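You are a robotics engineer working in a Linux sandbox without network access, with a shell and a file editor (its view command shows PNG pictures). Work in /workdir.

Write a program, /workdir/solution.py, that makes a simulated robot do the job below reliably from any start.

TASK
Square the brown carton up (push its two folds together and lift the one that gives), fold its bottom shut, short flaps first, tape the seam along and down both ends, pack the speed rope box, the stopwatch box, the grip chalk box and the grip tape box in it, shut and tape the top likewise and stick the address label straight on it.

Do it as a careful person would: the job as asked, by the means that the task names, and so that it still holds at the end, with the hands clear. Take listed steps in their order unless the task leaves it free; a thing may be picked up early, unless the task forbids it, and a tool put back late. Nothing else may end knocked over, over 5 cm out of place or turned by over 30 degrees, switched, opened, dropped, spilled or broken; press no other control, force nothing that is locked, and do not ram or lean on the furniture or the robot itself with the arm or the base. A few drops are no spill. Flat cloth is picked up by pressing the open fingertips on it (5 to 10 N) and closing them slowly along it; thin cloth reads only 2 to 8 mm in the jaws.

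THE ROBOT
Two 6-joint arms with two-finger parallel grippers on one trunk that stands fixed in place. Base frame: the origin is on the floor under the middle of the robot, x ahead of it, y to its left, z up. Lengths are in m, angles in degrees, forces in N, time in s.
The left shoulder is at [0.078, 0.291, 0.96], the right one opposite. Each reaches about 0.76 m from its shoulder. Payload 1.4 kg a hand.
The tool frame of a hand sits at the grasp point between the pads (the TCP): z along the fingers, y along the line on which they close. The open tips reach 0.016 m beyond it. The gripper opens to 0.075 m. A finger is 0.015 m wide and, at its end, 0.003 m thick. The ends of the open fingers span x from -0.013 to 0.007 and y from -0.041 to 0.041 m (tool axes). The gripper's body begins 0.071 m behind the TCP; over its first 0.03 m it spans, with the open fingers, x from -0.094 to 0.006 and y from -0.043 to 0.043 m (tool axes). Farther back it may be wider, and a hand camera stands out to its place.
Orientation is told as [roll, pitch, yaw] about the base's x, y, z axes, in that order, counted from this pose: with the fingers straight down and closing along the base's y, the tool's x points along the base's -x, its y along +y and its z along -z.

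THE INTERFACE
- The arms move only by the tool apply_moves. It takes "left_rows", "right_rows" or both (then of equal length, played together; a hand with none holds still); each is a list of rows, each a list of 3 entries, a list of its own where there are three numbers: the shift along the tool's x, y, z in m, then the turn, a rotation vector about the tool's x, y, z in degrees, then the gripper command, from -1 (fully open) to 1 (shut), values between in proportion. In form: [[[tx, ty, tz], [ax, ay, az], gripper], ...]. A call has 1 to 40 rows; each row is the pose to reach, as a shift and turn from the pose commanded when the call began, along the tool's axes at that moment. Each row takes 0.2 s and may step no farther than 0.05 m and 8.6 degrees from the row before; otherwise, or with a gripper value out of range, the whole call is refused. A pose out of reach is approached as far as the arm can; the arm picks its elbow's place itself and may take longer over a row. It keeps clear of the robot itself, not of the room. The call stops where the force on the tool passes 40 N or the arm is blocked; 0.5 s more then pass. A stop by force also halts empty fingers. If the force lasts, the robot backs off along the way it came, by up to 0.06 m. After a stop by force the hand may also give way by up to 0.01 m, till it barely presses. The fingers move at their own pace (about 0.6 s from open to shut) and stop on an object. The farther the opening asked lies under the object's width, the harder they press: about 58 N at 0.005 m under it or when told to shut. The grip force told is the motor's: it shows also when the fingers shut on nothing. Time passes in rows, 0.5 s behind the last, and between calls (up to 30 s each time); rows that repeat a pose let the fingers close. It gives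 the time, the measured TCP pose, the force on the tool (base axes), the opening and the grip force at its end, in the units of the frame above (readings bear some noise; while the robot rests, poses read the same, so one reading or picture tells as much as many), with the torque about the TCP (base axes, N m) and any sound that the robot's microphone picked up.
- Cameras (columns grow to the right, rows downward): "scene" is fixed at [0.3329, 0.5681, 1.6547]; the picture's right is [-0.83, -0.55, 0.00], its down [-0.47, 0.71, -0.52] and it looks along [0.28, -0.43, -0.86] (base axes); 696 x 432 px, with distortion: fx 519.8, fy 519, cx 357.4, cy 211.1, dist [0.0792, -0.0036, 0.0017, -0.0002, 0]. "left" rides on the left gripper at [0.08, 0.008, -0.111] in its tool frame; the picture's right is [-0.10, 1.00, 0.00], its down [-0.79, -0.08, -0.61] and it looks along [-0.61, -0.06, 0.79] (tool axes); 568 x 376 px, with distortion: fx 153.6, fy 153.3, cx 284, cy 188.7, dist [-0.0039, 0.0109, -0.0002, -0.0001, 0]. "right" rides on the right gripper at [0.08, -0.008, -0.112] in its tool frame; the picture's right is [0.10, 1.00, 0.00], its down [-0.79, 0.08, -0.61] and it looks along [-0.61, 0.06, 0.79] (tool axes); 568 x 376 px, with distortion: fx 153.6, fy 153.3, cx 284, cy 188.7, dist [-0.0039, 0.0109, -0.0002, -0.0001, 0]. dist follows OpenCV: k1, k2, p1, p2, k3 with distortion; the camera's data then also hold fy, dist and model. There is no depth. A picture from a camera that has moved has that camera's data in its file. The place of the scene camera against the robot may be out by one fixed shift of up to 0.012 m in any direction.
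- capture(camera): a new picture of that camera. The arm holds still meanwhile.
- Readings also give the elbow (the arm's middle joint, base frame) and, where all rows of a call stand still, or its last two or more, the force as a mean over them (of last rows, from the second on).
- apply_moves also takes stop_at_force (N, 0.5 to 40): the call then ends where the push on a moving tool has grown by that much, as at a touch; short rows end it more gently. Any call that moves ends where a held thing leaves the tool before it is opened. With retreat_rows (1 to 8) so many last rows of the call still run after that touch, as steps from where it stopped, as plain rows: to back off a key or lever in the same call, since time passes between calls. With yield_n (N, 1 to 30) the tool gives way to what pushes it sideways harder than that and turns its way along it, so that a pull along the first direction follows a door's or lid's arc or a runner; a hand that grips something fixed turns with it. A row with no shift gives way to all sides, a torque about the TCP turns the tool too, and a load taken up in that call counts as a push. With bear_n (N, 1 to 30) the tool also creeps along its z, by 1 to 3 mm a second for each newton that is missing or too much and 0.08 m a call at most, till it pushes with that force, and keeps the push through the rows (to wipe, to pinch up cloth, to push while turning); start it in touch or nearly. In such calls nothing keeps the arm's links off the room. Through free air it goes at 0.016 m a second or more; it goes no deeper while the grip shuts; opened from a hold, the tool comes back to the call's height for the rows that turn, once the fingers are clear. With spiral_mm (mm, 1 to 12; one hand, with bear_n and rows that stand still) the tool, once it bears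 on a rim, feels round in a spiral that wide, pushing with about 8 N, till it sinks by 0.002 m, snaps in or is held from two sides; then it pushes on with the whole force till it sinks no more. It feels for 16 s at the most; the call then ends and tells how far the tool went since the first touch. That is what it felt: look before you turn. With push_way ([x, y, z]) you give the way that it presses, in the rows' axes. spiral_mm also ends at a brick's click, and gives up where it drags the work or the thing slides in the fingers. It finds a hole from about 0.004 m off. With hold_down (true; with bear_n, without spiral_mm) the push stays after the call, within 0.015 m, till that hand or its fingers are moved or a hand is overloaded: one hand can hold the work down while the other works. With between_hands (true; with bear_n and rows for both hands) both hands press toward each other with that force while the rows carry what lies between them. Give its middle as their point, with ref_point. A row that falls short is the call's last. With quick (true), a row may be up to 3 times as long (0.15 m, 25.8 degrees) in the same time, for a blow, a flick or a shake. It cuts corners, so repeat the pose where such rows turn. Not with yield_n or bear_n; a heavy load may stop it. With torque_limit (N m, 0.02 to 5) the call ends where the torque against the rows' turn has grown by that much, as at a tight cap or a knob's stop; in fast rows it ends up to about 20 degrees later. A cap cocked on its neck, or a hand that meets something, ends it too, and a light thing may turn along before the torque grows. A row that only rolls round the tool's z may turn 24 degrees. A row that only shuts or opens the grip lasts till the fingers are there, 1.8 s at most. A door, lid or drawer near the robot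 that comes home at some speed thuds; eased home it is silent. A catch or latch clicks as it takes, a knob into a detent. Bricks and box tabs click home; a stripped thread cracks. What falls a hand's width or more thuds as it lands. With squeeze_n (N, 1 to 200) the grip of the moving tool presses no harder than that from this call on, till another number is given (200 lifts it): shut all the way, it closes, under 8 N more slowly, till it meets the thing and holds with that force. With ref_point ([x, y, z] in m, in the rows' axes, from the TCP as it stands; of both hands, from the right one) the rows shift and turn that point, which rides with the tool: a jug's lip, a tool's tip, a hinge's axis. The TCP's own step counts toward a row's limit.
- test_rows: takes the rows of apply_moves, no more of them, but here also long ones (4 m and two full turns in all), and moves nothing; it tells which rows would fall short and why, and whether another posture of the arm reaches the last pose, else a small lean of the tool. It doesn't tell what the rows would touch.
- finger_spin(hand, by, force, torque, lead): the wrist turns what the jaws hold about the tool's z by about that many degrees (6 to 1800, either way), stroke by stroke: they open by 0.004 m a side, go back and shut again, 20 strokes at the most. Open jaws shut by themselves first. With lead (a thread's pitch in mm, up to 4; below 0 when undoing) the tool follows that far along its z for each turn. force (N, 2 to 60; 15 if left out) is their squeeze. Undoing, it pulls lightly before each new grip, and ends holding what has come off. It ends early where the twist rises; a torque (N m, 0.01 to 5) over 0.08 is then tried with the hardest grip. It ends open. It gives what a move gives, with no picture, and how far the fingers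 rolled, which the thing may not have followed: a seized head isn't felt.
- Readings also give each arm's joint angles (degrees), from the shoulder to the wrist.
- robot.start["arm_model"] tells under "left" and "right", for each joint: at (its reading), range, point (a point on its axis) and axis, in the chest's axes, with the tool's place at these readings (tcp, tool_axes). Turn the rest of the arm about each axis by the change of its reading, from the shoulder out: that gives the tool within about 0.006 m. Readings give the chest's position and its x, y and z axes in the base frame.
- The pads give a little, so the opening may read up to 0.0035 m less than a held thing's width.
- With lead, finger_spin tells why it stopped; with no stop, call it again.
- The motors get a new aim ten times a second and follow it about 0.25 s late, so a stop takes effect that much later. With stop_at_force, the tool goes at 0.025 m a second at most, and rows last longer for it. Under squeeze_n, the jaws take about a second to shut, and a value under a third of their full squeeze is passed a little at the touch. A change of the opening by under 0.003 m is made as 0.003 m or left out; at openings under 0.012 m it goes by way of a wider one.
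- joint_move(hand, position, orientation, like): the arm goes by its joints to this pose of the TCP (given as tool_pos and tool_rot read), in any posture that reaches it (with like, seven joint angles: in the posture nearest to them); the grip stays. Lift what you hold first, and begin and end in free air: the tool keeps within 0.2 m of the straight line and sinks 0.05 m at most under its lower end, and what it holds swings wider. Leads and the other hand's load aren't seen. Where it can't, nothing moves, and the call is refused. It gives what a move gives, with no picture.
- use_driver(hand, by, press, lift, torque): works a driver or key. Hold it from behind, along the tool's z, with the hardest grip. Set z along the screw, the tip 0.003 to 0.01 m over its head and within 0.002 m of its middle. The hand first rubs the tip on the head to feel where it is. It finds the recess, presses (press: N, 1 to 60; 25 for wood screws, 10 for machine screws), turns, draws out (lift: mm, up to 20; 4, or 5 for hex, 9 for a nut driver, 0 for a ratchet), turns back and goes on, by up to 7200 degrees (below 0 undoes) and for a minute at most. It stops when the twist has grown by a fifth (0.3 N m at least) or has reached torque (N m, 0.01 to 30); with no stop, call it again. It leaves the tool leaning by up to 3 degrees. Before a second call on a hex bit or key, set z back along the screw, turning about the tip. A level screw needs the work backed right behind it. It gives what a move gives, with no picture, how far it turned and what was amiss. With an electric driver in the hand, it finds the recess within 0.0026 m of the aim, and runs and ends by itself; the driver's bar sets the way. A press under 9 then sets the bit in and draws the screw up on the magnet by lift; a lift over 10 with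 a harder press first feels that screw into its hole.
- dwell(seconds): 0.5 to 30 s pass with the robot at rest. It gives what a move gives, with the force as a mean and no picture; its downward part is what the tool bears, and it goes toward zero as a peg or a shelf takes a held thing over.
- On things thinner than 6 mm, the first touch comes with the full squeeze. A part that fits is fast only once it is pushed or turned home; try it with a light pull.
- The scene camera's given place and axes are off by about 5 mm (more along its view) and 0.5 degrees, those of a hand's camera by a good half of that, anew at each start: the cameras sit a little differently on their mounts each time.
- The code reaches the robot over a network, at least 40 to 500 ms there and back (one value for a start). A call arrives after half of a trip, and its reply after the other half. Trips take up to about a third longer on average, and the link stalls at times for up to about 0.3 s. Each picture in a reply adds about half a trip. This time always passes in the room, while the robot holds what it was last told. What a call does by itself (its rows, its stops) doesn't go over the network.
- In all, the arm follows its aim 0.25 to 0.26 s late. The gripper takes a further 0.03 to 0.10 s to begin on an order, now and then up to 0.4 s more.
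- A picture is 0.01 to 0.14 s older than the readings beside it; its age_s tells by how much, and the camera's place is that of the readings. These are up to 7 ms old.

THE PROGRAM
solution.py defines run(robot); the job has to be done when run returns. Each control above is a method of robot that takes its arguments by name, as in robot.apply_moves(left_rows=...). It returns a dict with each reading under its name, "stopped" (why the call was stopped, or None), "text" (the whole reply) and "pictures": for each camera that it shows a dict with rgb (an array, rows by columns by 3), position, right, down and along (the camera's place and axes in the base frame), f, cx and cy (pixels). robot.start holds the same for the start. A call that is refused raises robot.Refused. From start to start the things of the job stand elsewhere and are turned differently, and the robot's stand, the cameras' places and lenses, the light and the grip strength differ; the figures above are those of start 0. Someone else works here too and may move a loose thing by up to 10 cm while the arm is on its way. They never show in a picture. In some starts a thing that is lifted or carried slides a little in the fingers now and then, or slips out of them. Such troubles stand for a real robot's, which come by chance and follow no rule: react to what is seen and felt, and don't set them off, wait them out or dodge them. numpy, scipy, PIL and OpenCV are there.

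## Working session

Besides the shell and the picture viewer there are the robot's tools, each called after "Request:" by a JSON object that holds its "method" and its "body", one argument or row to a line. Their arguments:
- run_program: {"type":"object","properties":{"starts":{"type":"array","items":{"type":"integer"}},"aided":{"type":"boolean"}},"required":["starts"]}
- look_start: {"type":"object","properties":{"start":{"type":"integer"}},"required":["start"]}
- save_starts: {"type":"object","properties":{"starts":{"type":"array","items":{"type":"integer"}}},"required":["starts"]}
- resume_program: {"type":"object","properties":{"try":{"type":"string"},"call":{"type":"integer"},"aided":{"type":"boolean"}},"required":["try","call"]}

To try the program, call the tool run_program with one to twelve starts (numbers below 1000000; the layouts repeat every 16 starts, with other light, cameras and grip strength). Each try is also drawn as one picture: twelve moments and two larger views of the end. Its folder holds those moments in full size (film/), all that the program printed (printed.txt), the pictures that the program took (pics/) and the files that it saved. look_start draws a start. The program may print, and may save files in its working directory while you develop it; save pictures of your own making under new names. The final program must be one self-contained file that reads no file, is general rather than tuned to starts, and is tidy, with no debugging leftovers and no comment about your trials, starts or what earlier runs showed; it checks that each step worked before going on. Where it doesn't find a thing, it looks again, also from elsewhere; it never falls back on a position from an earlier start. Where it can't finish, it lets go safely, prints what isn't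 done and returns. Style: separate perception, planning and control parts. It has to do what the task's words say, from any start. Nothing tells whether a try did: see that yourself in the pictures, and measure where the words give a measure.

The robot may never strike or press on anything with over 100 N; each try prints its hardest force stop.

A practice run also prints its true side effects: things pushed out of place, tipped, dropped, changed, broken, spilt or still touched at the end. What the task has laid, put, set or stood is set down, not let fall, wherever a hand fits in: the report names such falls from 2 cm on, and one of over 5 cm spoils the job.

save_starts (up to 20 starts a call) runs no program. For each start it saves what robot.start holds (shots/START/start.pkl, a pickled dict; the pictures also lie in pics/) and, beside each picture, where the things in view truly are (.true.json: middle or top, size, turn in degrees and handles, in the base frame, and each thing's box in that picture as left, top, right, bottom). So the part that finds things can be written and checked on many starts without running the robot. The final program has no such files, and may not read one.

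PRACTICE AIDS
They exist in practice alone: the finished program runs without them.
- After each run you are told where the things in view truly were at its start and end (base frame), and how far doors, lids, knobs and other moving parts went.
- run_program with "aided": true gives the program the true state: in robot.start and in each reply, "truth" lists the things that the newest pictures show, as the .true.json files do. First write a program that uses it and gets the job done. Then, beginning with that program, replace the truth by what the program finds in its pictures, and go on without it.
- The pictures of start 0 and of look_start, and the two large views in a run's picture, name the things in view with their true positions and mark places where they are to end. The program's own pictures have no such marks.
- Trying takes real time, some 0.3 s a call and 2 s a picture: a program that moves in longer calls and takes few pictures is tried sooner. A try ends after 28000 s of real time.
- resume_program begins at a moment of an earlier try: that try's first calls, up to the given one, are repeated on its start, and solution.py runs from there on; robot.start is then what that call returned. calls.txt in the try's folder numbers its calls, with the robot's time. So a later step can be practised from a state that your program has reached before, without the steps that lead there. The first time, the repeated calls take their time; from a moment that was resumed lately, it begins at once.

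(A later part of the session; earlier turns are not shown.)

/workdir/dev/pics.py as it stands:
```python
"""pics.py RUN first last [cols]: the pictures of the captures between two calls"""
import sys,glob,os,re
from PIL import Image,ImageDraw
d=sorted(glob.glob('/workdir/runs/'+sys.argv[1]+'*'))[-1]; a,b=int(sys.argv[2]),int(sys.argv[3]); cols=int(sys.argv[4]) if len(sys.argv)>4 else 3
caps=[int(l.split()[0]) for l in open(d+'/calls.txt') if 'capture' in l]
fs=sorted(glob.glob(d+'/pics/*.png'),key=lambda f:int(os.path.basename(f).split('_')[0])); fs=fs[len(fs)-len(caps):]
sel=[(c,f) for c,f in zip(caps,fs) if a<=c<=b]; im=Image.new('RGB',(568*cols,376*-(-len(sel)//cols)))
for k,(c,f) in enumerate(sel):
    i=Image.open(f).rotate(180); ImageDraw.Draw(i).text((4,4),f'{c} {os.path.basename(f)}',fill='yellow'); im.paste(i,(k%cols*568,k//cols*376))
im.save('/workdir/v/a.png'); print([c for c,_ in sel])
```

```bash
cd /workdir/dev; cat src/12_tracking.py; sed -n 1,350p src/05_models.py | grep -n "class Carton" -A150 | head -190
```

```text
# =====================================================================================
# Perception: following the things through the job
# =====================================================================================


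def with_colours(thing, views, others):
    """The thing with its score taken against chance and raised by how well its colours fill it (`filled`)."""
    area, filled = colour_fill(thing.blocks(), views, others)
    bonus = (filled - 0.45 * area) / (0.012 if isinstance(thing, Carton) else 0.0048)
    return thing.but(score=thing.score - thing.chance + bonus, filled=filled / (area + 0.002))


def as_it_stands(thing, views, others):
    """The thing with a score for how well the views bear it out, just where it is."""
    edges = [Edges(view, thing.blocks(), others, 0.004) for view in views]
    offsets, weights = np.vstack([e.offsets for e in edges]), np.vstack([e.weights for e in edges])
    matched = match_edges(np.zeros(len(offsets)), offsets, weights, np.hypot(1.5, 2 * roughness(edges)))[0]
    return with_colours(thing.but(score=edge_score(matched), chance=chance_score(edges)), views, others)


def refit(thing, views, others, rounds=2):
    """The thing where the views show it, close to where it is taken to be."""
    return with_colours(fit(thing.varied, thing.freedoms(), views, others, 0.016, rounds), views, others)


def doubted(thing, doubt):
    return thing.but(score=thing.score - doubt)


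def seek_flaps(carton, views, others, flaps):
    """The carton with these upper flaps, each within its range, at the angles that suit the views best."""
    before = carton.upper
    for _ in range(2):
        for wall, (low, high) in flaps.items():
            angles = [before[wall], *np.linspace(low, high, 2 + int((high - low) / 8))]
            carton = max((doubted(as_it_stands(carton.folded({wall: angle}), views, others),
                                  min(abs(angle - before[wall]) / 8, 6))
                          for angle in angles), key=by_score)
        if abs(np.subtract(carton.upper, before)).max() < 20:
            break
    return carton


def recognise(guesses, views, known, extent, turns, flaps):
    """The best fit at one of the guesses or within an extent about the first; None if the views do not bear it out."""
    first, others = guesses[0], hulls(known)
    masked = [view.behind(others) for view in views]

    def tried(things, doubt):
        return [doubted(refit(thing, views, others, 1), doubt) for thing in things]

    fits = tried(guesses, 0) + tried(first.other_shapes(), 1)
    for k, form in enumerate([first] + first.other_forms()):
        for place in search(form, masked, (extent, extent), np.arange(-turns, turns + 1, 6), places=2, each=2):
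            fits += tried(place, 1 + 2 * k)
    fits += tried(max(fits, key=by_score).other_shapes(), 1)
    finalists = sorted(fits, key=by_score)[-3:]
    best = max((doubted(refit(found, views, others), 4 * (found.form != first.form)) for found in finalists), key=by_score)
    if flaps:
        best = refit(seek_flaps(best, views, others, flaps), views, others)
    return best if best.support > best.SUPPORT * (1.4 if len(views) == 1 else 0.9) and best.filled > 0.3 else None


def fit_in_hand(thing, tool, views, others):
    """A thing, given in the tool's frame, where it has slid to between the jaws; None if the views do not show it."""
    def slid(x, y, z, *turn):
        return Pose((x, y, z), rotation(turn)) @ thing.pose

    found = fit(lambda *x: thing.but(pose=tool @ slid(*x), sliding=x), thing.PLAY, views, others, 0.016)
    return found.but(pose=slid(*np.multiply(found.sliding, (1, 0, 1, 0, 1, 0)))) if found.support > 0.2 else None


def tape_track(carton, stretch):
    """Rows of points across the tape's way, and their normals: the near end wall (below -0.103), the top, the far one."""
    along, across = np.meshgrid(np.arange(*stretch, 0.005), (-0.058, -0.045, -0.008, 0.008, 0.045, 0.058), indexing="ij")
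    down = np.maximum(0, abs(along) - 0.103)
    points = np.stack([np.clip(along, -0.103, 0.103), across, 0.05 - down], -1)
    return carton.pose.at(points), np.where(down[:, :1] > 0, np.sign(along[:, :1]) * X, Z) @ carton.pose.R.T


def bare_length(carton, views, hiding):
    """Over what length of its way, from 3 cm down one end wall to 3 cm down the other, the tape is plainly missing."""
    points, normals = tape_track(carton, (-0.135, 0.136))
    contrast, clear_of_corners = np.full(len(points), np.nan), abs(abs(np.arange(-0.135, 0.136, 0.005)) - 0.103) > 0.007
    for view in views:
        pixels, sight = view.project(points), view.pose.p - points[:, 2]
        faced = (sight * normals).sum(1) > 0.25 * np.linalg.norm(sight, axis=1)
        seen = view.behind(hiding).shows(points).all(1) & faced & (sample(view.rgb, pixels).min(-1).max(1) < 235)
        tint = sample(view.tint(), pixels)
        stands_out = np.linalg.norm(tint[:, 2:4].mean(1) - tint[:, [0, 1, 4, 5]].mean(1), axis=1)
        contrast = np.fmax(contrast, np.where(seen & clear_of_corners, stands_out, np.nan))
    return 0.005 * (contrast < 0.1).sum()


def fit_contents(carton, view, packed):
    """The packed boxes, which are given and returned in the carton's frame, where a view from above shows them."""
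    view, boxes = view.looking_in(), {name: box.but(pose=carton.pose @ box.pose) for name, box in packed.items()}
    within_walls, turns = view.behind(carton.blocks()), np.arange(-36, 37, 6)
    for name in [*reversed(packed), *list(packed)[1:]]:
        box, others = boxes[name], hulls([carton] + [box for other, box in boxes.items() if other != name])
        fits = [refit(box, [view], others)]
        for k, form in enumerate([box] + box.other_forms()[:1]):
            fits += [doubted(refit(guess, [view], others), 1 + 5 * k)
                     for guess in next(search(form, [within_walls], (0.05, 0.05), turns, each=3))]
        boxes[name] = max(fits, key=by_score)
    return {name: box.but(pose=carton.pose.inverse() @ box.pose) for name, box in boxes.items()}
226:class Carton(Thing):
227-    """The carton, seen from the middle of its walls: x along the long walls, z toward the end that is worked on.
228-
229-    Walls and flaps count 0 (+x, short), 1 (+y, long), 2 (-x, short), 3 (-y, long). `shear` is the angle between the
230-    walls (90: square); a flap's angle is 0 in line with its wall and 90 when shut."""
231-
232-    LENGTH, WIDTH, FLAP, BOARD = 0.202, 0.152, 0.075, 0.0037
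233-    HINGE = (0.044, 0.048, 0.044, 0.048)
234-    FLOOR, WEIGHT = -0.043, 0.9
235-    taped = False
236-
237-    def __init__(self, pose, shear=90.0, upper=(0, 0, 0, 0), lower=(0, 0, 0, 0)):
238-        super().__init__(pose)
239-        self.shear, self.upper, self.lower = shear, tuple(upper), tuple(lower)
240-
241-    @classmethod
242-    def lying(cls, x, y, yaw, shear):
243-        """The carton on its long wall, with the flaps of the bottom toward its frame's -y."""
244-        return cls(Pose((x, y, MAT + 0.002 + cls.WIDTH / 2 * sind(shear)), rz(yaw) @ rx(90)), shear)
245-
246-    def hinge(self, wall):
247-        """The frame of an upper flap's hinge: x along it, y inward, z up the wall."""
248-        across = vec(cosd(self.shear), sind(self.shear), 0)
249-        middle = [X * self.LENGTH, across * self.WIDTH, -X * self.LENGTH, -across * self.WIDTH][wall] / 2
250-        return self.pose @ Pose(middle + Z * self.HINGE[wall], rz([self.shear, 180, 180 + self.shear, 0][wall]))
251-
252-    def sheared(self, shear, wall):
253-        """With another shear, and this wall where it is."""
254-        other = self.but(shear=shear)
255-        return other.but(pose=self.pose + (self.hinge(wall).p - other.hinge(wall).p))
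256-
257-    def folded(self, angles):
258-        """With the upper flaps that are named by their walls at these angles."""
259-        return self.but(upper=tuple(angles.get(wall, angle) for wall, angle in enumerate(self.upper)))
260-
261-    @property
262-    def heading(self):
263-        """The yaw of its long walls, unless it lies on one of them."""
264-        return atand(-self.pose.R[0, 1], self.pose.R[1, 1])
265-
266-    def stands(self):
267-        return bool(self.pose.R[2, 2] > 0.9)
268-
269-    def varied(self, x, y, yaw, shear=0, *bends):
270-        bent = self.folded({wall: self.upper[wall] + bend for wall, bend in enumerate(bends)})
271-        return Thing.varied(bent.sheared(self.shear + shear, 3) if shear else bent, x, y, yaw)
272-
273-    def limp(self):
274-        """Whether it is an open tube, which may shear."""
275-        return self.shear > 15 and max(self.lower + self.upper[1::2]) < 20 and min(self.upper[::2]) < 60
276-
277-    def freedoms(self):
278-        return (0.008, 0.008, 5, 6 if self.limp() else 1.5) + (0.1 if self.taped else 2,) * 4
279-
280-    def other_shapes(self):
281-        shapes = [self.sheared(np.clip(self.shear + change, 4, 140), 3)
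282-                  for change in (-36, -26, -16, -8, 8, 16, 26, 36) if self.limp()]
283-        return shapes + [shape.varied(*(self.hinge(1).p - shape.hinge(1).p)[:2], 0) for shape in shapes]
284-
285-    def loose_flaps(self):
286-        """The ranges in which the upper flaps may be found."""
287-        return dict.fromkeys(range(4), (-70, 90)) if self.stands() and not self.taped else {}
288-
289-    def likely_upsets(self):
290-        """Itself, and how it may lie after a mishap."""
291-        if abs(self.pose.R[2, 1]) > 0.9:
292-            return [self] + [self.sheared(shear, 3) for shear in (3.4, 25, 40, 55, 70, 82)]
293-        return [self]
294-
295-    def footing(self):
296-        return np.vstack([wall.corners() for wall in self.blocks()[:4]])
297-
298-    def surrounds(self, point):
299-        """Whether it stands on a shut bottom, and the point lies over that."""
300-        within = abs(self.pose.local(point)[:2]) < (self.LENGTH / 2, self.WIDTH / 2)
301-        return self.stands() and min(self.lower) > 80 and within.all()
302-
303-    def span(self, wall):
304-        return self.LENGTH if wall % 2 else self.WIDTH
305-
306-    def flap(self, wall, angle, end=1):
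307-        turned = Pose(Z * self.HINGE[wall] * (end - 1), ry(90 - 90 * end) @ rx(-angle))
308-        size = self.span(wall) - 0.008, self.BOARD, self.FLAP
309-        return Block(self.hinge(wall) @ turned @ Pose(Z * self.FLAP / 2), size, "card")
310-
311-    def blocks(self):
312-        walls = [Block(self.hinge(k) @ Pose(-Z * self.HINGE[k]), (self.span(k), self.BOARD, 2 * self.HINGE[k]), "card")
313-                 for k in range(4)]
314-        return (walls + [self.flap(k, angle) for k, angle in enumerate(self.upper)]
315-                + [self.flap(k, angle, -1) for k, angle in enumerate(self.lower)])
316-
317-
318-TRUNK = Block(Pose((0, 0, 0.75)), (0.2, 0.53, 0.16))
319-FINGER_BALLS = np.array([(0, 0.001, 0.012, 0.005), (-0.004, 0.003, 0.0, 0.009), (-0.01, 0.005, -0.018, 0.013),
320-                         (-0.008, 0.009, -0.04, 0.014), (-0.03, 0.009, -0.04, 0.014), (-0.01, 0.013, -0.062, 0.015),
321-                         (-0.052, 0.013, -0.062, 0.015)])
322-BODY_BALLS = np.array([(x, y, -0.087, 0.018) for x in (-0.08, -0.044, -0.01) for y in (-0.043, -0.014, 0.014, 0.043)]
323-                      + [(0.085, y, -0.122, 0.026) for y in (-0.008, 0.008)]
324-                      + [(-0.044, 0, -0.125, 0.034), (-0.08, 0, -0.165, 0.032), (0.035, 0, -0.125, 0.015)])
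325-
326-
327-def placed(balls, pose):
328-    """Balls are rows of x, y, z and radius."""
329-    return np.column_stack([pose.at(balls[:, :3]), balls[:, 3]])
330-
331-
332-def arm_balls(arm, angles, opening):
333-    """Balls that cover the fingers, the hand, the forearm and (the last five) the upper arm."""
334-    (shoulder, elbow, wrist, cuff), tool = arm.chain(angles)
335-    finger, steps = FINGER_BALLS + (0, opening / 2, 0, 0), np.linspace(0, 1, 6)[:, None]
336-    links = np.vstack([cuff, (cuff + wrist) / 2, wrist + steps * (elbow - wrist), elbow + steps[1:] * (shoulder - elbow)])
337-    return np.vstack([placed(np.vstack([finger, finger * (1, -1, 1, 1), BODY_BALLS]), tool),
338-                      np.column_stack([links, [0.042] * 8 + [0.05] * 5])])
339-
340-
341-def thing_balls(thing):
342-    """Balls that about cover a thing."""
343-    rows = []
344-    for block in thing.hull():
345-        radius = max(block.half.min(), 0.012)
346-        points = block.inner_points(1.5 * radius)
347-        rows.append(np.column_stack([points, np.full(len(points), radius if block.half.min() > 0.005 else 0.005)]))
348-        if not isinstance(block, Disc):
349-            rows.append(np.column_stack([block.corners(), np.zeros(8)]))
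350-    return np.vstack(rows)
```

```bash
cd /workdir; cat runs/120_start125/printed.txt; sed -n 690,790p runs/120_start125/calls.txt | cut -c1-200; python dev/pics.py 120_start125 690 760 3
```

```text
While trying to tape the seam: stopped in row 31 (right hand): the held thing left the tool; the commanded pose is now the measured one
While trying to pack the grip chalk box: the fingers did not get hold of the grip chalk box
While trying to move the grip chalk box: the grip chalk box has been moved
While trying to fold a long flap: stopped in row 8 (left hand): the held thing left the tool; the commanded pose is now the measured one
While trying to fold the last flap: the flap did not go down
While trying to fold the last flap: the flap did not go down
While trying to tape the seam: the fingertip slipped off the flap
While trying to tape the seam: the fingertip slipped off the flap
While trying to move the carton: stopped in row 7 (right hand): the arm was blocked; the commanded pose is now the measured one
While trying to tape the seam: could not fold the last flap
While trying to tape the seam: could not fold the last flap
While trying to tape the seam: could not fold the last flap
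Stopped: could not tape the seam. Not done: taping the top, putting the tape gun back, sticking the label on.
690 1710.8 s apply_moves
691 1714.5 s apply_moves
692 1716.5 s apply_moves
693 1716.7 s capture
694 1720.8 s apply_moves
695 1724.2 s apply_moves
696 1724.3 s capture
697 1731.2 s apply_moves
698 1734.0 s apply_moves
699 1738.2 s apply_moves
700 1743.6 s apply_moves
701 1746.8 s apply_moves
702 1750.2 s apply_moves
703 1753.2 s apply_moves
704 1756.0 s apply_moves
705 1758.8 s apply_moves
706 1761.4 s apply_moves
707 1762.2 s joint_move
708 1763.0 s joint_move
709 1764.5 s apply_moves
710 1766.3 s apply_moves
711 1768.9 s apply_moves
712 1770.3 s apply_moves
713 1772.3 s apply_moves
714 1774.8 s apply_moves
715 1775.1 s capture
716 1775.4 s capture
717 1784.7 s apply_moves
718 1785.5 s joint_move
719 1786.3 s joint_move
720 1789.7 s apply_moves
721 1795.1 s apply_moves
722 1797.7 s apply_moves
723 1799.3 s apply_moves
724 1801.3 s apply_moves
725 1803.1 s apply_moves
726 1806.6 s apply_moves
727 1808.1 s apply_moves
728 1810.7 s apply_moves
729 1812.7 s apply_moves
730 1815.3 s apply_moves
731 1818.8 s apply_moves
732 1818.9 s capture
733 1819.2 s capture
734 1825.5 s apply_moves
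735 1828.1 s apply_moves
736 1830.7 s apply_moves
737 1832.3 s apply_moves
738 1834.1 s apply_moves
739 1836.0 s apply_moves
740 1837.6 s apply_moves
741 1839.2 s apply_moves
742 1842.6 s apply_moves
743 1844.0 s apply_moves
744 1846.6 s apply_moves
745 1849.0 s apply_moves
746 1851.6 s apply_moves
747 1851.8 s capture
748 1852.1 s capture
749 1868.5 s apply_moves
750 1873.7 s apply_moves
751 1875.7 s apply_moves
752 1878.6 s apply_moves
753 1884.6 s apply_moves
754 1888.1 s apply_moves
755 1890.1 s apply_moves
756 1890.3 s capture
757 1890.5 s capture
758 1895.3 s apply_moves
759 1895.4 s capture
760 1899.2 s apply_moves
761 1902.7 s apply_moves
762 1902.8 s capture
763 1906.6 s apply_moves
764 1906.7 s capture
765 1909.9 s apply_moves
766 1910.0 s capture
767 1914.5 s apply_moves
768 1918.3 s apply_moves
769 1920.3 s apply_moves
770 1922.9 s apply_moves
771 1925.6 s apply_moves
772 1929.0 s apply_moves
773 1931.0 s apply_moves
774 1931.2 s capture
775 1931.5 s capture
776 1935.7 s apply_moves
777 1935.8 s capture
778 1939.7 s apply_moves
779 1942.5 s apply_moves
780 1942.6 s capture
781 1947.3 s apply_moves
782 1951.0 s apply_moves
783 1953.1 s apply_moves
784 1955.7 s apply_moves
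785 1959.1 s apply_moves
786 1962.5 s apply_moves
787 1964.6 s apply_moves
788 1964.8 s capture
789 1965.0 s capture
790 1970.1 s apply_moves
[693, 696, 715, 716, 732, 733, 747, 748, 756, 757, 759]
```

View /workdir/v/a.png

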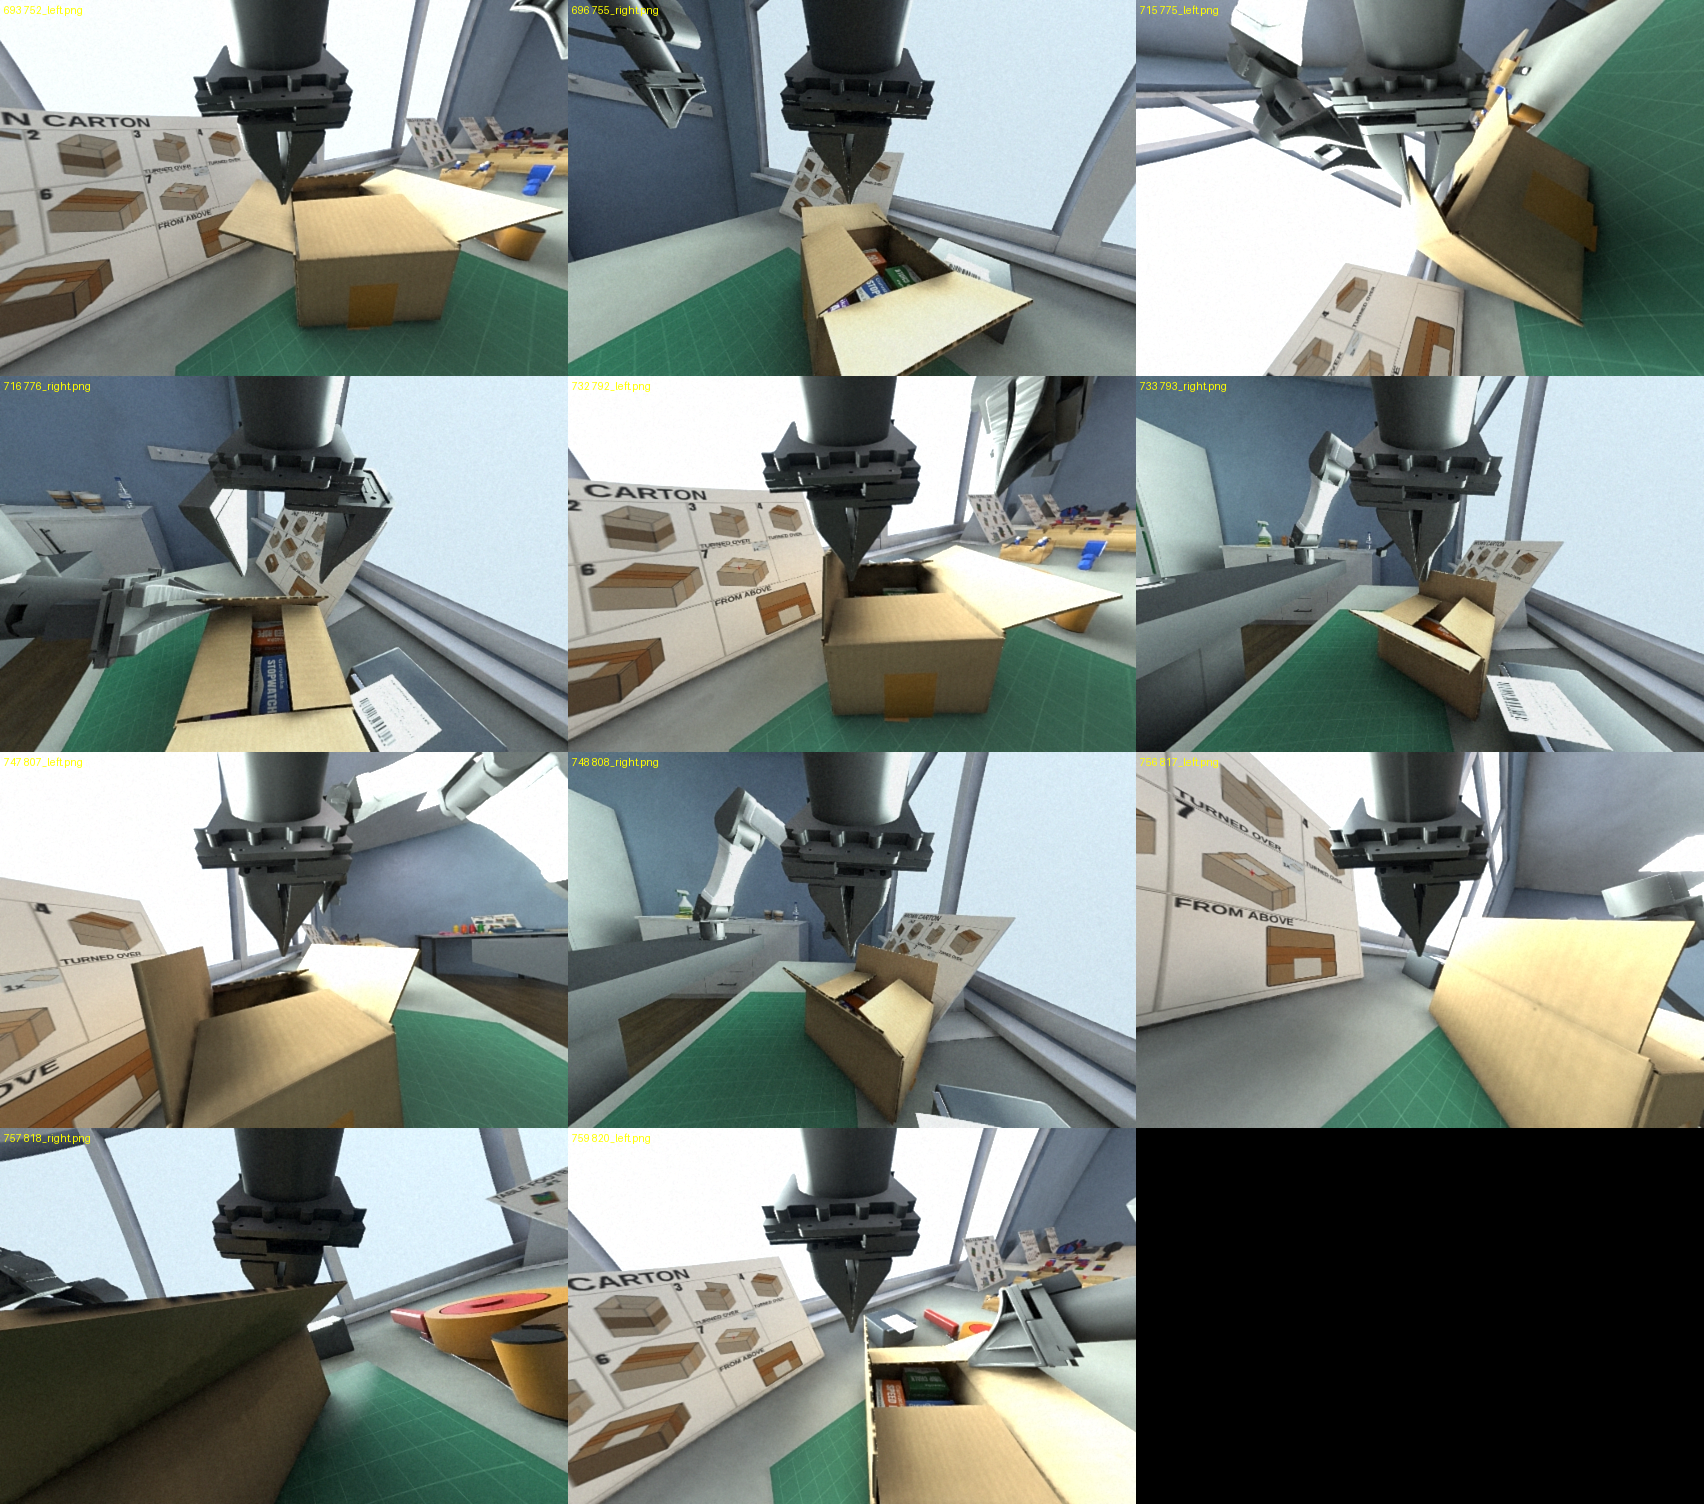

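```bash
cd /workdir/dev; grep -n "class Way" -A48 src/20_gestures.py; grep -n "class Taping" -A62 src/20_gestures.py; grep -n "def off_the_end" -A8 src/20_gestures.py; grep -n "def end_pinch" -A10 src/20_gestures.py; grep -n "def eased" -A22 src/00_geometry.py; sed -n 318,352p src/40_skills.py; cat ed.py
```

```text
7:class Way:
8-    """A waypoint: the tool's pose, the jaws' opening, and the force to exert at a point given in the tool's frame.
9-
10-    What is left out stays as it was. A loose pose may lean as far as it takes to be within reach."""
11-
12-    def __init__(self, pose=None, jaws=None, push=None, at=TIP, loose=False):
13-        self.pose, self.jaws, self.push, self.at, self.loose = pose, jaws, push, at, loose
14-
15-    def __add__(self, shift):
16-        """The same waypoint somewhere else, in free air."""
17-        return Way(self.pose + shift, self.jaws, FREE, loose=True)
18-
19-    def pushing(self, force):
20-        return Way(self.pose, self.jaws, force, self.at, self.loose)
21-
22-    def pose_for(self, arm):
23-        return arm.eased(self.pose) if self.loose else self.pose
24-
25-
26-def shifted(moment, shift):
27-    """A moment gives the waypoints of one hand or both by name."""
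28-    return {hand: way + shift for hand, way in moment.items()}
29-
30-
31-def at_tip(point, R):
32-    return Pose(point - R @ TIP, R)
33-
34-
35-def pinch(carton, wall, toward, angle=0.0, offset=0.04, lean=45.0):
36-    """The jaws across a flap, with the hand leaning along its edge to the side that `toward` points to."""
37-    flap = carton.hinge(wall) @ Pose(FREE, rx(-angle))
38-    s = np.sign(flap.R[:, 0] @ toward)
39-    return flap @ Pose((s * offset, 0, 0.055), axes((-s * sind(lean), 0, -cosd(lean)), s * X))
40-
41-
42-def side_pinch(carton, hand, wall, angle=0.0):
43-    """A long flap held by the hand from its own side."""
44-    return pinch(carton, wall, SIDE[hand] * carton.pose.R[:, 0], angle)
45-
46-
47-def end_pinch(carton, wall, angle):
48-    """A long flap held at its near end, so that the hand can turn it shut."""
49-    return pinch(carton, wall, -carton.pose.R[:, 0], angle, 0.083, 68)
50-
51-
52-def off_the_end(carton, pose):
53-    """The shift that takes the fingertips at this pose out beyond the near end of the long flaps."""
54-    return -(carton.pose.local(pose.at(TIP))[0] + 0.11) * carton.pose.R[:, 0]
55-
285:class Taping:
286-    """The gun's way down the far end wall, along the seam and down the near one: rows of the roller's place along the
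287-    seam and above the top, the gun's tilt, and the force along the seam and upward."""
288-
289-    APPROACH = [(-0.14, 0.03, 70, 0, 0), (-0.135, -0.032, 85, 0, 0)]
290-    FIRST_WALL = [(-0.115, -0.032, 85, 5, 0), (-0.115, -0.005, 85, 5, 0), (-0.115, 0, 85, 1, 0), (-0.112, 0.024, 82, 0, 0)]
291-    FIRST_HALF = [(-0.09, 0.022, 80, 0, 0), (-0.09, 0.012, 80, 0, -5), (-0.04, 0.012, 80, 1, -5), (0, 0.012, 80, 1, -5)]
292-    SECOND_HALF = [(0.05, 0.012, 60, 1, -5), (0.09, 0.012, 45, 1, -5), (0.097, 0.012, 42, 0, -1), (0.125, 0.02, 38, 0, 0)]
293-    LAST_WALL = [(0.125, -0.008, 36, 0, 0), (0.124, -0.022, 34, 0, 0), (0.115, -0.022, 34, -3.5, 0), (0.115, -0.043, 34, -3.5, 0)]
294-    CUT = [(0.115, -0.043, 42, -3, 0), (0.115, -0.043, 48, -3, 0), (0.117, -0.043, 55, -3, 0), (0.12, -0.043, 62, -3, 0)]
295-
296-    def __init__(self, carton, grasp):
297-        self.top, self.grasp = carton.pose @ Pose(0.05 * Z, rz(180)), grasp
298-
299-    def way(self, x, z, tilt, along, up):
300-        R = self.top.R @ np.column_stack([(-cosd(tilt), 0, -sind(tilt)), (-sind(tilt), 0, cosd(tilt)), Y])
301-        gun = Pose(self.top.at(x, 0, z) - R @ Gun.ROLLER, R)
302-        return Way(gun @ self.grasp, SHUT, self.top.R @ vec(along, 0, up), self.grasp.local(Gun.ROLLER))
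303-
304-    @staticmethod
305-    def leaving(tilt):
306-        return [(0.14, -0.043, tilt, 0, 0), (0.15, 0.03, 62, 0, 0)]
307-
308-    def moments(self, rows, holder):
309-        """The gun's waypoints while the left hand holds the carton down against its pull."""
310-        return [{"right": self.way(*row), "left": holder.pushing(holder.push - 0.5 * row[3] * self.top.R[:, 0])} for row in rows]
311-
312-
313-# Where the tool stands in the frame of what it holds.
314-GUN_CARRYING_GRASP = Pose((-0.058, -0.0177, -0.005), from_rpy(0, -30, 0))
315-GUN_TAPING_GRASP = Pose((-0.062, -0.0177, -0.005), from_rpy(0, 20, 180))
316-
317-
318-def gun_grasp(arm, gun):
319-    """The usual grasp for carrying the gun, unless it lies so askew that only another one is within reach."""
320-    upright = [gun.pose @ Pose((-0.062, -0.0177, 0), from_rpy(0, 0, flip)) for flip in (0, 180)]
321-    grasps = [GUN_CARRYING_GRASP] + [gun.pose.inverse() @ arm.eased(pose) for pose in upright]
322-    return max(grasps, key=lambda grasp: min(-1, arm.reaches(gun.pose @ grasp)))
323-
324-
325-def box_grasp(box, offset, depth, lean):
326-    return at_tip(vec(offset, 0, box.size[2] / 2 - depth), from_rpy(0, lean, 0))
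327-
328-
329-def box_holds(box):
330-    """Grasps with what they cost and the opening that they need, cheapest first. Skewed ones reach farther."""
331-    holds, skews = [], (0, -10, 10, -20, 20)
332-    for lean, roll, twist, flip in itertools.product((0, -15, 15, 25, 35, 45, 50), skews, skews, (0, 180)):
333-        width = box.size[1] / cosd(twist) / cosd(roll)
334-        opening = width + (0.015 + 0.02 * sind(abs(lean))) * abs(sind(twist)) + 0.012
335-        height = max(box.size[2] - 0.02, 0.003 + opening / 2 * abs(sind(roll)) + 0.0075 * sind(abs(lean)))
336-        if opening <= WIDE and height + width / 2 * abs(sind(roll)) <= box.size[2] - 0.006:
337-            grasp = at_tip(vec(0, 0, height - box.size[2] / 2), rz(twist + flip) @ rx(roll) @ from_rpy(0, -lean, 0))
338-            holds.append((abs(lean) / 120 + (abs(roll) + abs(twist)) / 50, grasp, min(WIDE, opening + 0.01)))
339-    return sorted(holds, key=lambda hold: hold[0])
340-
341-
342-def box_drags(arm, box):
343-    """The side of a closed fingertip on a box's top, from all sides and with what each way costs.
344-
345-    Leaning by over 45 degrees, the finger tends to slide; far from the middle, it tips the box."""
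346-    outward = atand(*(box.pose.p - arm.base.p)[1::-1])
347-    for lean, turn, spin, share in itertools.product((30, 36, 40, 44, 49), range(-120, 121, 20), (90, -90), (0, 1)):
52:def off_the_end(carton, pose):
53-    """The shift that takes the fingertips at this pose out beyond the near end of the long flaps."""
54-    return -(carton.pose.local(pose.at(TIP))[0] + 0.11) * carton.pose.R[:, 0]
55-
56-
57-def towing_pinch(carton, side=-1):
58-    return pinch(carton, 2, side * carton.pose.R[:, 1], 0, 0, 20)
59-
60-
47:def end_pinch(carton, wall, angle):
48-    """A long flap held at its near end, so that the hand can turn it shut."""
49-    return pinch(carton, wall, -carton.pose.R[:, 0], angle, 0.083, 68)
50-
51-
52-def off_the_end(carton, pose):
53-    """The shift that takes the fingertips at this pose out beyond the near end of the long flaps."""
54-    return -(carton.pose.local(pose.at(TIP))[0] + 0.11) * carton.pose.R[:, 0]
55-
56-
57-def towing_pinch(carton, side=-1):
214:    def eased(self, pose, margin=3.0):
215-        """The pose, leaning about the fingertips toward the shoulder as little as it takes to be within reach."""
216-        across, tips = unit(np.cross(pose.p - self.base.p, Z)), pose.at(TIP)
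217-        for lean in range(0, 41, 2):
218-            R = rotation(lean * across) @ pose.R
219-            if self.reaches(Pose(tips - R @ TIP, R)) >= margin:
220-                return Pose(tips - R @ TIP, R)
221-        return pose
222-
223-
224-class Camera:
225-    """The pose and the lens with which a picture was taken."""
226-
227-    def __init__(self, picture):
228-        u, _, v = np.linalg.svd(np.column_stack([picture["right"], picture["down"], picture["along"]]))
229-        self.pose = Pose(picture["position"], u @ v)
230-        self.K = np.array([[picture["f"], 0, picture["cx"]], [0, picture.get("fy", picture["f"]), picture["cy"]], [0, 0, 1]])
231-        self.dist = np.array(picture.get("dist", [0] * 5), float)
232-
233-    def project(self, points):
234-        """Pixels of these points; those far off the camera's axis come out far off the picture."""
235-        c = self.pose.local(points)
236-        ahead = c[..., 2] > 0.35 * np.linalg.norm(c, axis=-1)
    hands.move("left", Way(push=FREE), squaring.stop(0.03) + 0.05 * Z)
    worker.look("carton", *worker.carton.sheared(30, 3).likely_upsets())


def overbend_folds(worker):
    """The creases keep more than half of their greatest bend."""
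    hands, squaring = worker.hands, take_by_the_folds(worker)
    for start, goal in itertools.pairwise(np.linspace(squaring.start, 95, 3)):
        lead_fold(hands, squaring, start, goal)
    hands.move("right", squaring.overbending(100), speed=0.04, rest=3)
    hands.move("left", Way(push=FREE), squaring.stop(0.06) + 0.07 * Z, squaring.stop(0.16) + 0.18 * Z)
    hands.move("right", *[squaring.overbending(shear) for shear in np.linspace(100, 136, 8)[1:]], speed=0.04, rest=6)
    leave_the_fold(hands, squaring, 136, 88)
    worker.look("carton", *worker.carton.sheared(80, 3).likely_upsets())


def creasing_needs(lying, standing):
    erecting = Erecting(lying, standing)
    moments = [{"right": way} for way in erecting.ways()[2::2]]
    for hand, side in SIDE.items():
        holder = Way(side_pinch(standing, OTHER[hand], 2 + side), SHUT)
        moments += [{hand: short_flap_push(standing, hand, aside).way(angle, 0, *off), OTHER[hand]: holder}
                    for aside, angle, *off in ((0, 0, 0.06, 0.04), (ASIDE, 5), (ASIDE, 45), (0, 60), (0, 140))]
    return [standing, erecting.tilted(33, 1, 0)], moments


def stand_on_its_head(worker):
    hands, lying = worker.hands, worker.carton
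    wish = Carton(Pose((max(0.455, mat_front(worker) + 0.075), -0.06, UPSIDE_DOWN), rz(-90)), lying.shear)
    standing = worker.planner.station("carton", wish, functools.partial(creasing_needs, lying), (0, -8, 8, 16))
    erecting = Erecting(lying, standing)
    worker.park("left")
    worker.go(right=erecting.approach()[0])
    hands.move("right", *erecting.approach()[1:], speed=0.05, rest=2)
    worker.close_on_flap("right", 8, 0.045)
"""helpers for editing the sources"""
import re
def sub(f,old,new,n=1):
    p=[x for x in __import__('glob').glob('/workdir/dev/src/*.py') if f in x][0]; s=open(p).read()
    assert s.count(old)>=1 and (n!=1 or s.count(old)==1),(f,old,s.count(old)); open(p,'w').write(s.replace(old,new))
def put(f,head,new):
    """replaces the def/class that begins with head"""
    p=[x for x in __import__('glob').glob('/workdir/dev/src/*.py') if f in x][0]; s=open(p).read()
    ms=list(re.finditer(r'^( *)'+re.escape(head),s,re.M)); assert len(ms)==1,(head,len(ms)); m=ms[0]; ind=len(m.group(1))
    e=re.compile(r'\n+ {0,%d}[^ \n]'%ind).search(s,m.end()); end=e.start() if e else len(s.rstrip('\n'))
    start=m.start()
    if not new.strip(): start=len(s[:start].rstrip('\n'))
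    open(p,'w').write(s[:start]+new.strip('\n')+s[end:])
```

```bash
cd /workdir; for r in runs/113_* runs/118_* runs/120_*; do echo "== $r"; cut -c1-150 $r/printed.txt; done 2>/dev/null | head -150
```

```text
== runs/113_start64
== runs/113_start65
While trying to move the grip tape box: the fingers did not get hold of the grip tape box
While trying to square the carton up: stopped in row 7 (right hand): the held thing left the tool; the commanded pose is now the measured one
== runs/113_start67
== runs/113_start69
While trying to square the carton up: stopped in row 12 (right hand): the force on the tool passed its limit at 40 N (the readings are from after the 
While trying to move the speed rope box: the fingers met something
== runs/113_start72
== runs/113_start73
While trying to square the carton up: stopped in row 9 (right hand): the force on the tool passed its limit at 40 N (the readings are from after the s
While trying to tape the seam: stopped in row 8 (right hand): the held thing left the tool; the commanded pose is now the measured one
While trying to pack the speed rope box: stopped in row 6 (right hand): the held thing left the tool; the commanded pose is now the measured one
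== runs/113_start76
While trying to move the speed rope box: the fingers met something
== runs/113_start77
While trying to square the carton up: stopped in row 9 (right hand): the force on the tool passed its limit at 40 N (the readings are from after the s
While trying to move the carton: stopped in row 11 (right hand): the arm was blocked (hand on something outside); the commanded pose is now the measur
While trying to move the carton: stopped in row 11 (right hand): the arm was blocked (hand on something outside); the commanded pose is now the measur
While trying to move the carton: stopped in row 11 (right hand): the arm was blocked (hand on something outside); the commanded pose is now the measur
While trying to move the carton: stopped in row 11 (right hand): the arm was blocked (hand on something outside); the commanded pose is now the measur
While trying to move the carton: stopped in row 11 (right hand): the arm was blocked (hand on something outside); the commanded pose is now the measur
Stopped: could not move the carton. Not done: sticking the label on.
== runs/113_start78
While trying to move the grip chalk box: stopped in row 6 (left hand): the held thing left the tool; the commanded pose is now the measured one
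While trying to move the grip tape box: the fingers did not get hold of the grip tape box
While trying to move the grip tape box: stopped in row 5 (left hand): the held thing left the tool; the commanded pose is now the measured one
While trying to move the grip tape box: stopped in row 5 (left hand): the held thing left the tool; the commanded pose is now the measured one
While trying to move the grip tape box: stopped in row 5 (left hand): the held thing left the tool; the commanded pose is now the measured one
While trying to move the grip tape box: stopped in row 5 (left hand): the held thing left the tool; the commanded pose is now the measured one
While trying to pack the grip tape box: could not move the grip tape box
While trying to move the stopwatch box: stopped in row 10 (left hand): the held thing left the tool; the commanded pose is now the measured one
While trying to put the tape gun back: stopped in row 5 (right hand): the held thing left the tool; the commanded pose is now the measured one
== runs/118_start101
While trying to move the stopwatch box: the stopwatch box has been moved
== runs/118_start104
While trying to square the carton up: the fingers slipped off the folds
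While trying to square the carton up: stopped in row 6 (right hand): the force on the tool passed its limit at 40 N (the readings are from after the s
While trying to square the carton up: the fingers slipped off the folds
While trying to square the carton up: stopped in row 5 (right hand): the force on the tool passed its limit at 40 N (the readings are from after the s
While trying to square the carton up: the fingers slipped off the folds
While trying to fold a long flap: stopped in row 7 (left hand): the held thing left the tool; the commanded pose is now the measured one
While trying to fold a long flap: the left hand cannot reach [0.369, 0.105, 0.847]
While trying to lay the label on: the address label has slipped out of the fingers
While trying to lay the label on: the label feeder has been moved
While trying to lay the label on: the fingers met something
While trying to lay the label on: the fingers met something
While trying to lay the label on: the fingers met something
Stopped: could not lay the label on. Not done: sticking the label on.
== runs/118_start105
== runs/118_start108
While trying to tape the seam: the right hand cannot reach [0.651, -0.127, 1.07]
While trying to pack the grip chalk box: stopped in row 6 (right hand): the held thing left the tool; the commanded pose is now the measured one
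== runs/118_start109
While trying to move the speed rope box: the fingers met something
== runs/118_start110
While trying to square the carton up: stopped in row 8 (right hand): the held thing left the tool; the commanded pose is now the measured one
While trying to square the carton up: the fingers did not get hold of the flap
While trying to square the carton up: the fingers did not get hold of the flap
While trying to square the carton up: the fingers did not get hold of the flap
While trying to square the carton up: the fingers did not get hold of the flap
While trying to square the carton up: the fingers did not get hold of the flap
While trying to square the carton up: the fingers did not get hold of the flap
While trying to square the carton up: the fingers did not get hold of the flap
While trying to square the carton up: the fingers did not get hold of the flap
While trying to square the carton up: the fingers did not get hold of the flap
While trying to square the carton up: the fingers did not get hold of the flap
While trying to square the carton up: the fingers did not get hold of the flap
Stopped: could not square the carton up. Not done: squaring the carton up, folding the bottom shut, taping the bottom, turning the carton over, packin
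== runs/118_start96
While trying to tape the seam: the tape did not stick
== runs/118_start97
While trying to move the grip tape box: stopped in row 5 (right hand): the held thing left the tool; the commanded pose is now the measured one
While trying to move the grip tape box: stopped in row 5 (right hand): the held thing left the tool; the commanded pose is now the measured one
== runs/118_start99
== runs/120_start120
While trying to lay the label on: stopped in row 6 (right hand): the held thing left the tool; the commanded pose is now the measured one
== runs/120_start121
While trying to lay the label on: stopped in row 3 (right hand): the held thing left the tool; the commanded pose is now the measured one
== runs/120_start122
== runs/120_start123
While trying to pack the grip chalk box: the fingers did not get hold of the grip chalk box
While trying to pack the grip chalk box: stopped in row 6 (right hand): the held thing left the tool; the commanded pose is now the measured one
While trying to move the stopwatch box: the stopwatch box has been moved
== runs/120_start124
While trying to tape the seam: the right hand cannot reach [0.648, -0.125, 1.072]
While trying to tape the seam: stopped in row 37 (right hand): the held thing left the tool; the commanded pose is now the measured one
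== runs/120_start125
While trying to tape the seam: stopped in row 31 (right hand): the held thing left the tool; the commanded pose is now the measured one
While trying to pack the grip chalk box: the fingers did not get hold of the grip chalk box
While trying to move the grip chalk box: the grip chalk box has been moved
While trying to fold a long flap: stopped in row 8 (left hand): the held thing left the tool; the commanded pose is now the measured one
While trying to fold the last flap: the flap did not go down
While trying to fold the last flap: the flap did not go down
While trying to tape the seam: the fingertip slipped off the flap
While trying to tape the seam: the fingertip slipped off the flap
While trying to move the carton: stopped in row 7 (right hand): the arm was blocked; the commanded pose is now the measured one
While trying to tape the seam: could not fold the last flap
While trying to tape the seam: could not fold the last flap
While trying to tape the seam: could not fold the last flap
Stopped: could not tape the seam. Not done: taping the top, putting the tape gun back, sticking the label on.
== runs/120_start126
While trying to put the tape gun back: stopped in row 14 (right hand): the held thing left the tool; the commanded pose is now the measured one
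== runs/120_start127
== runs/120_start128
While trying to pack the speed rope box: the speed rope box has been moved
```

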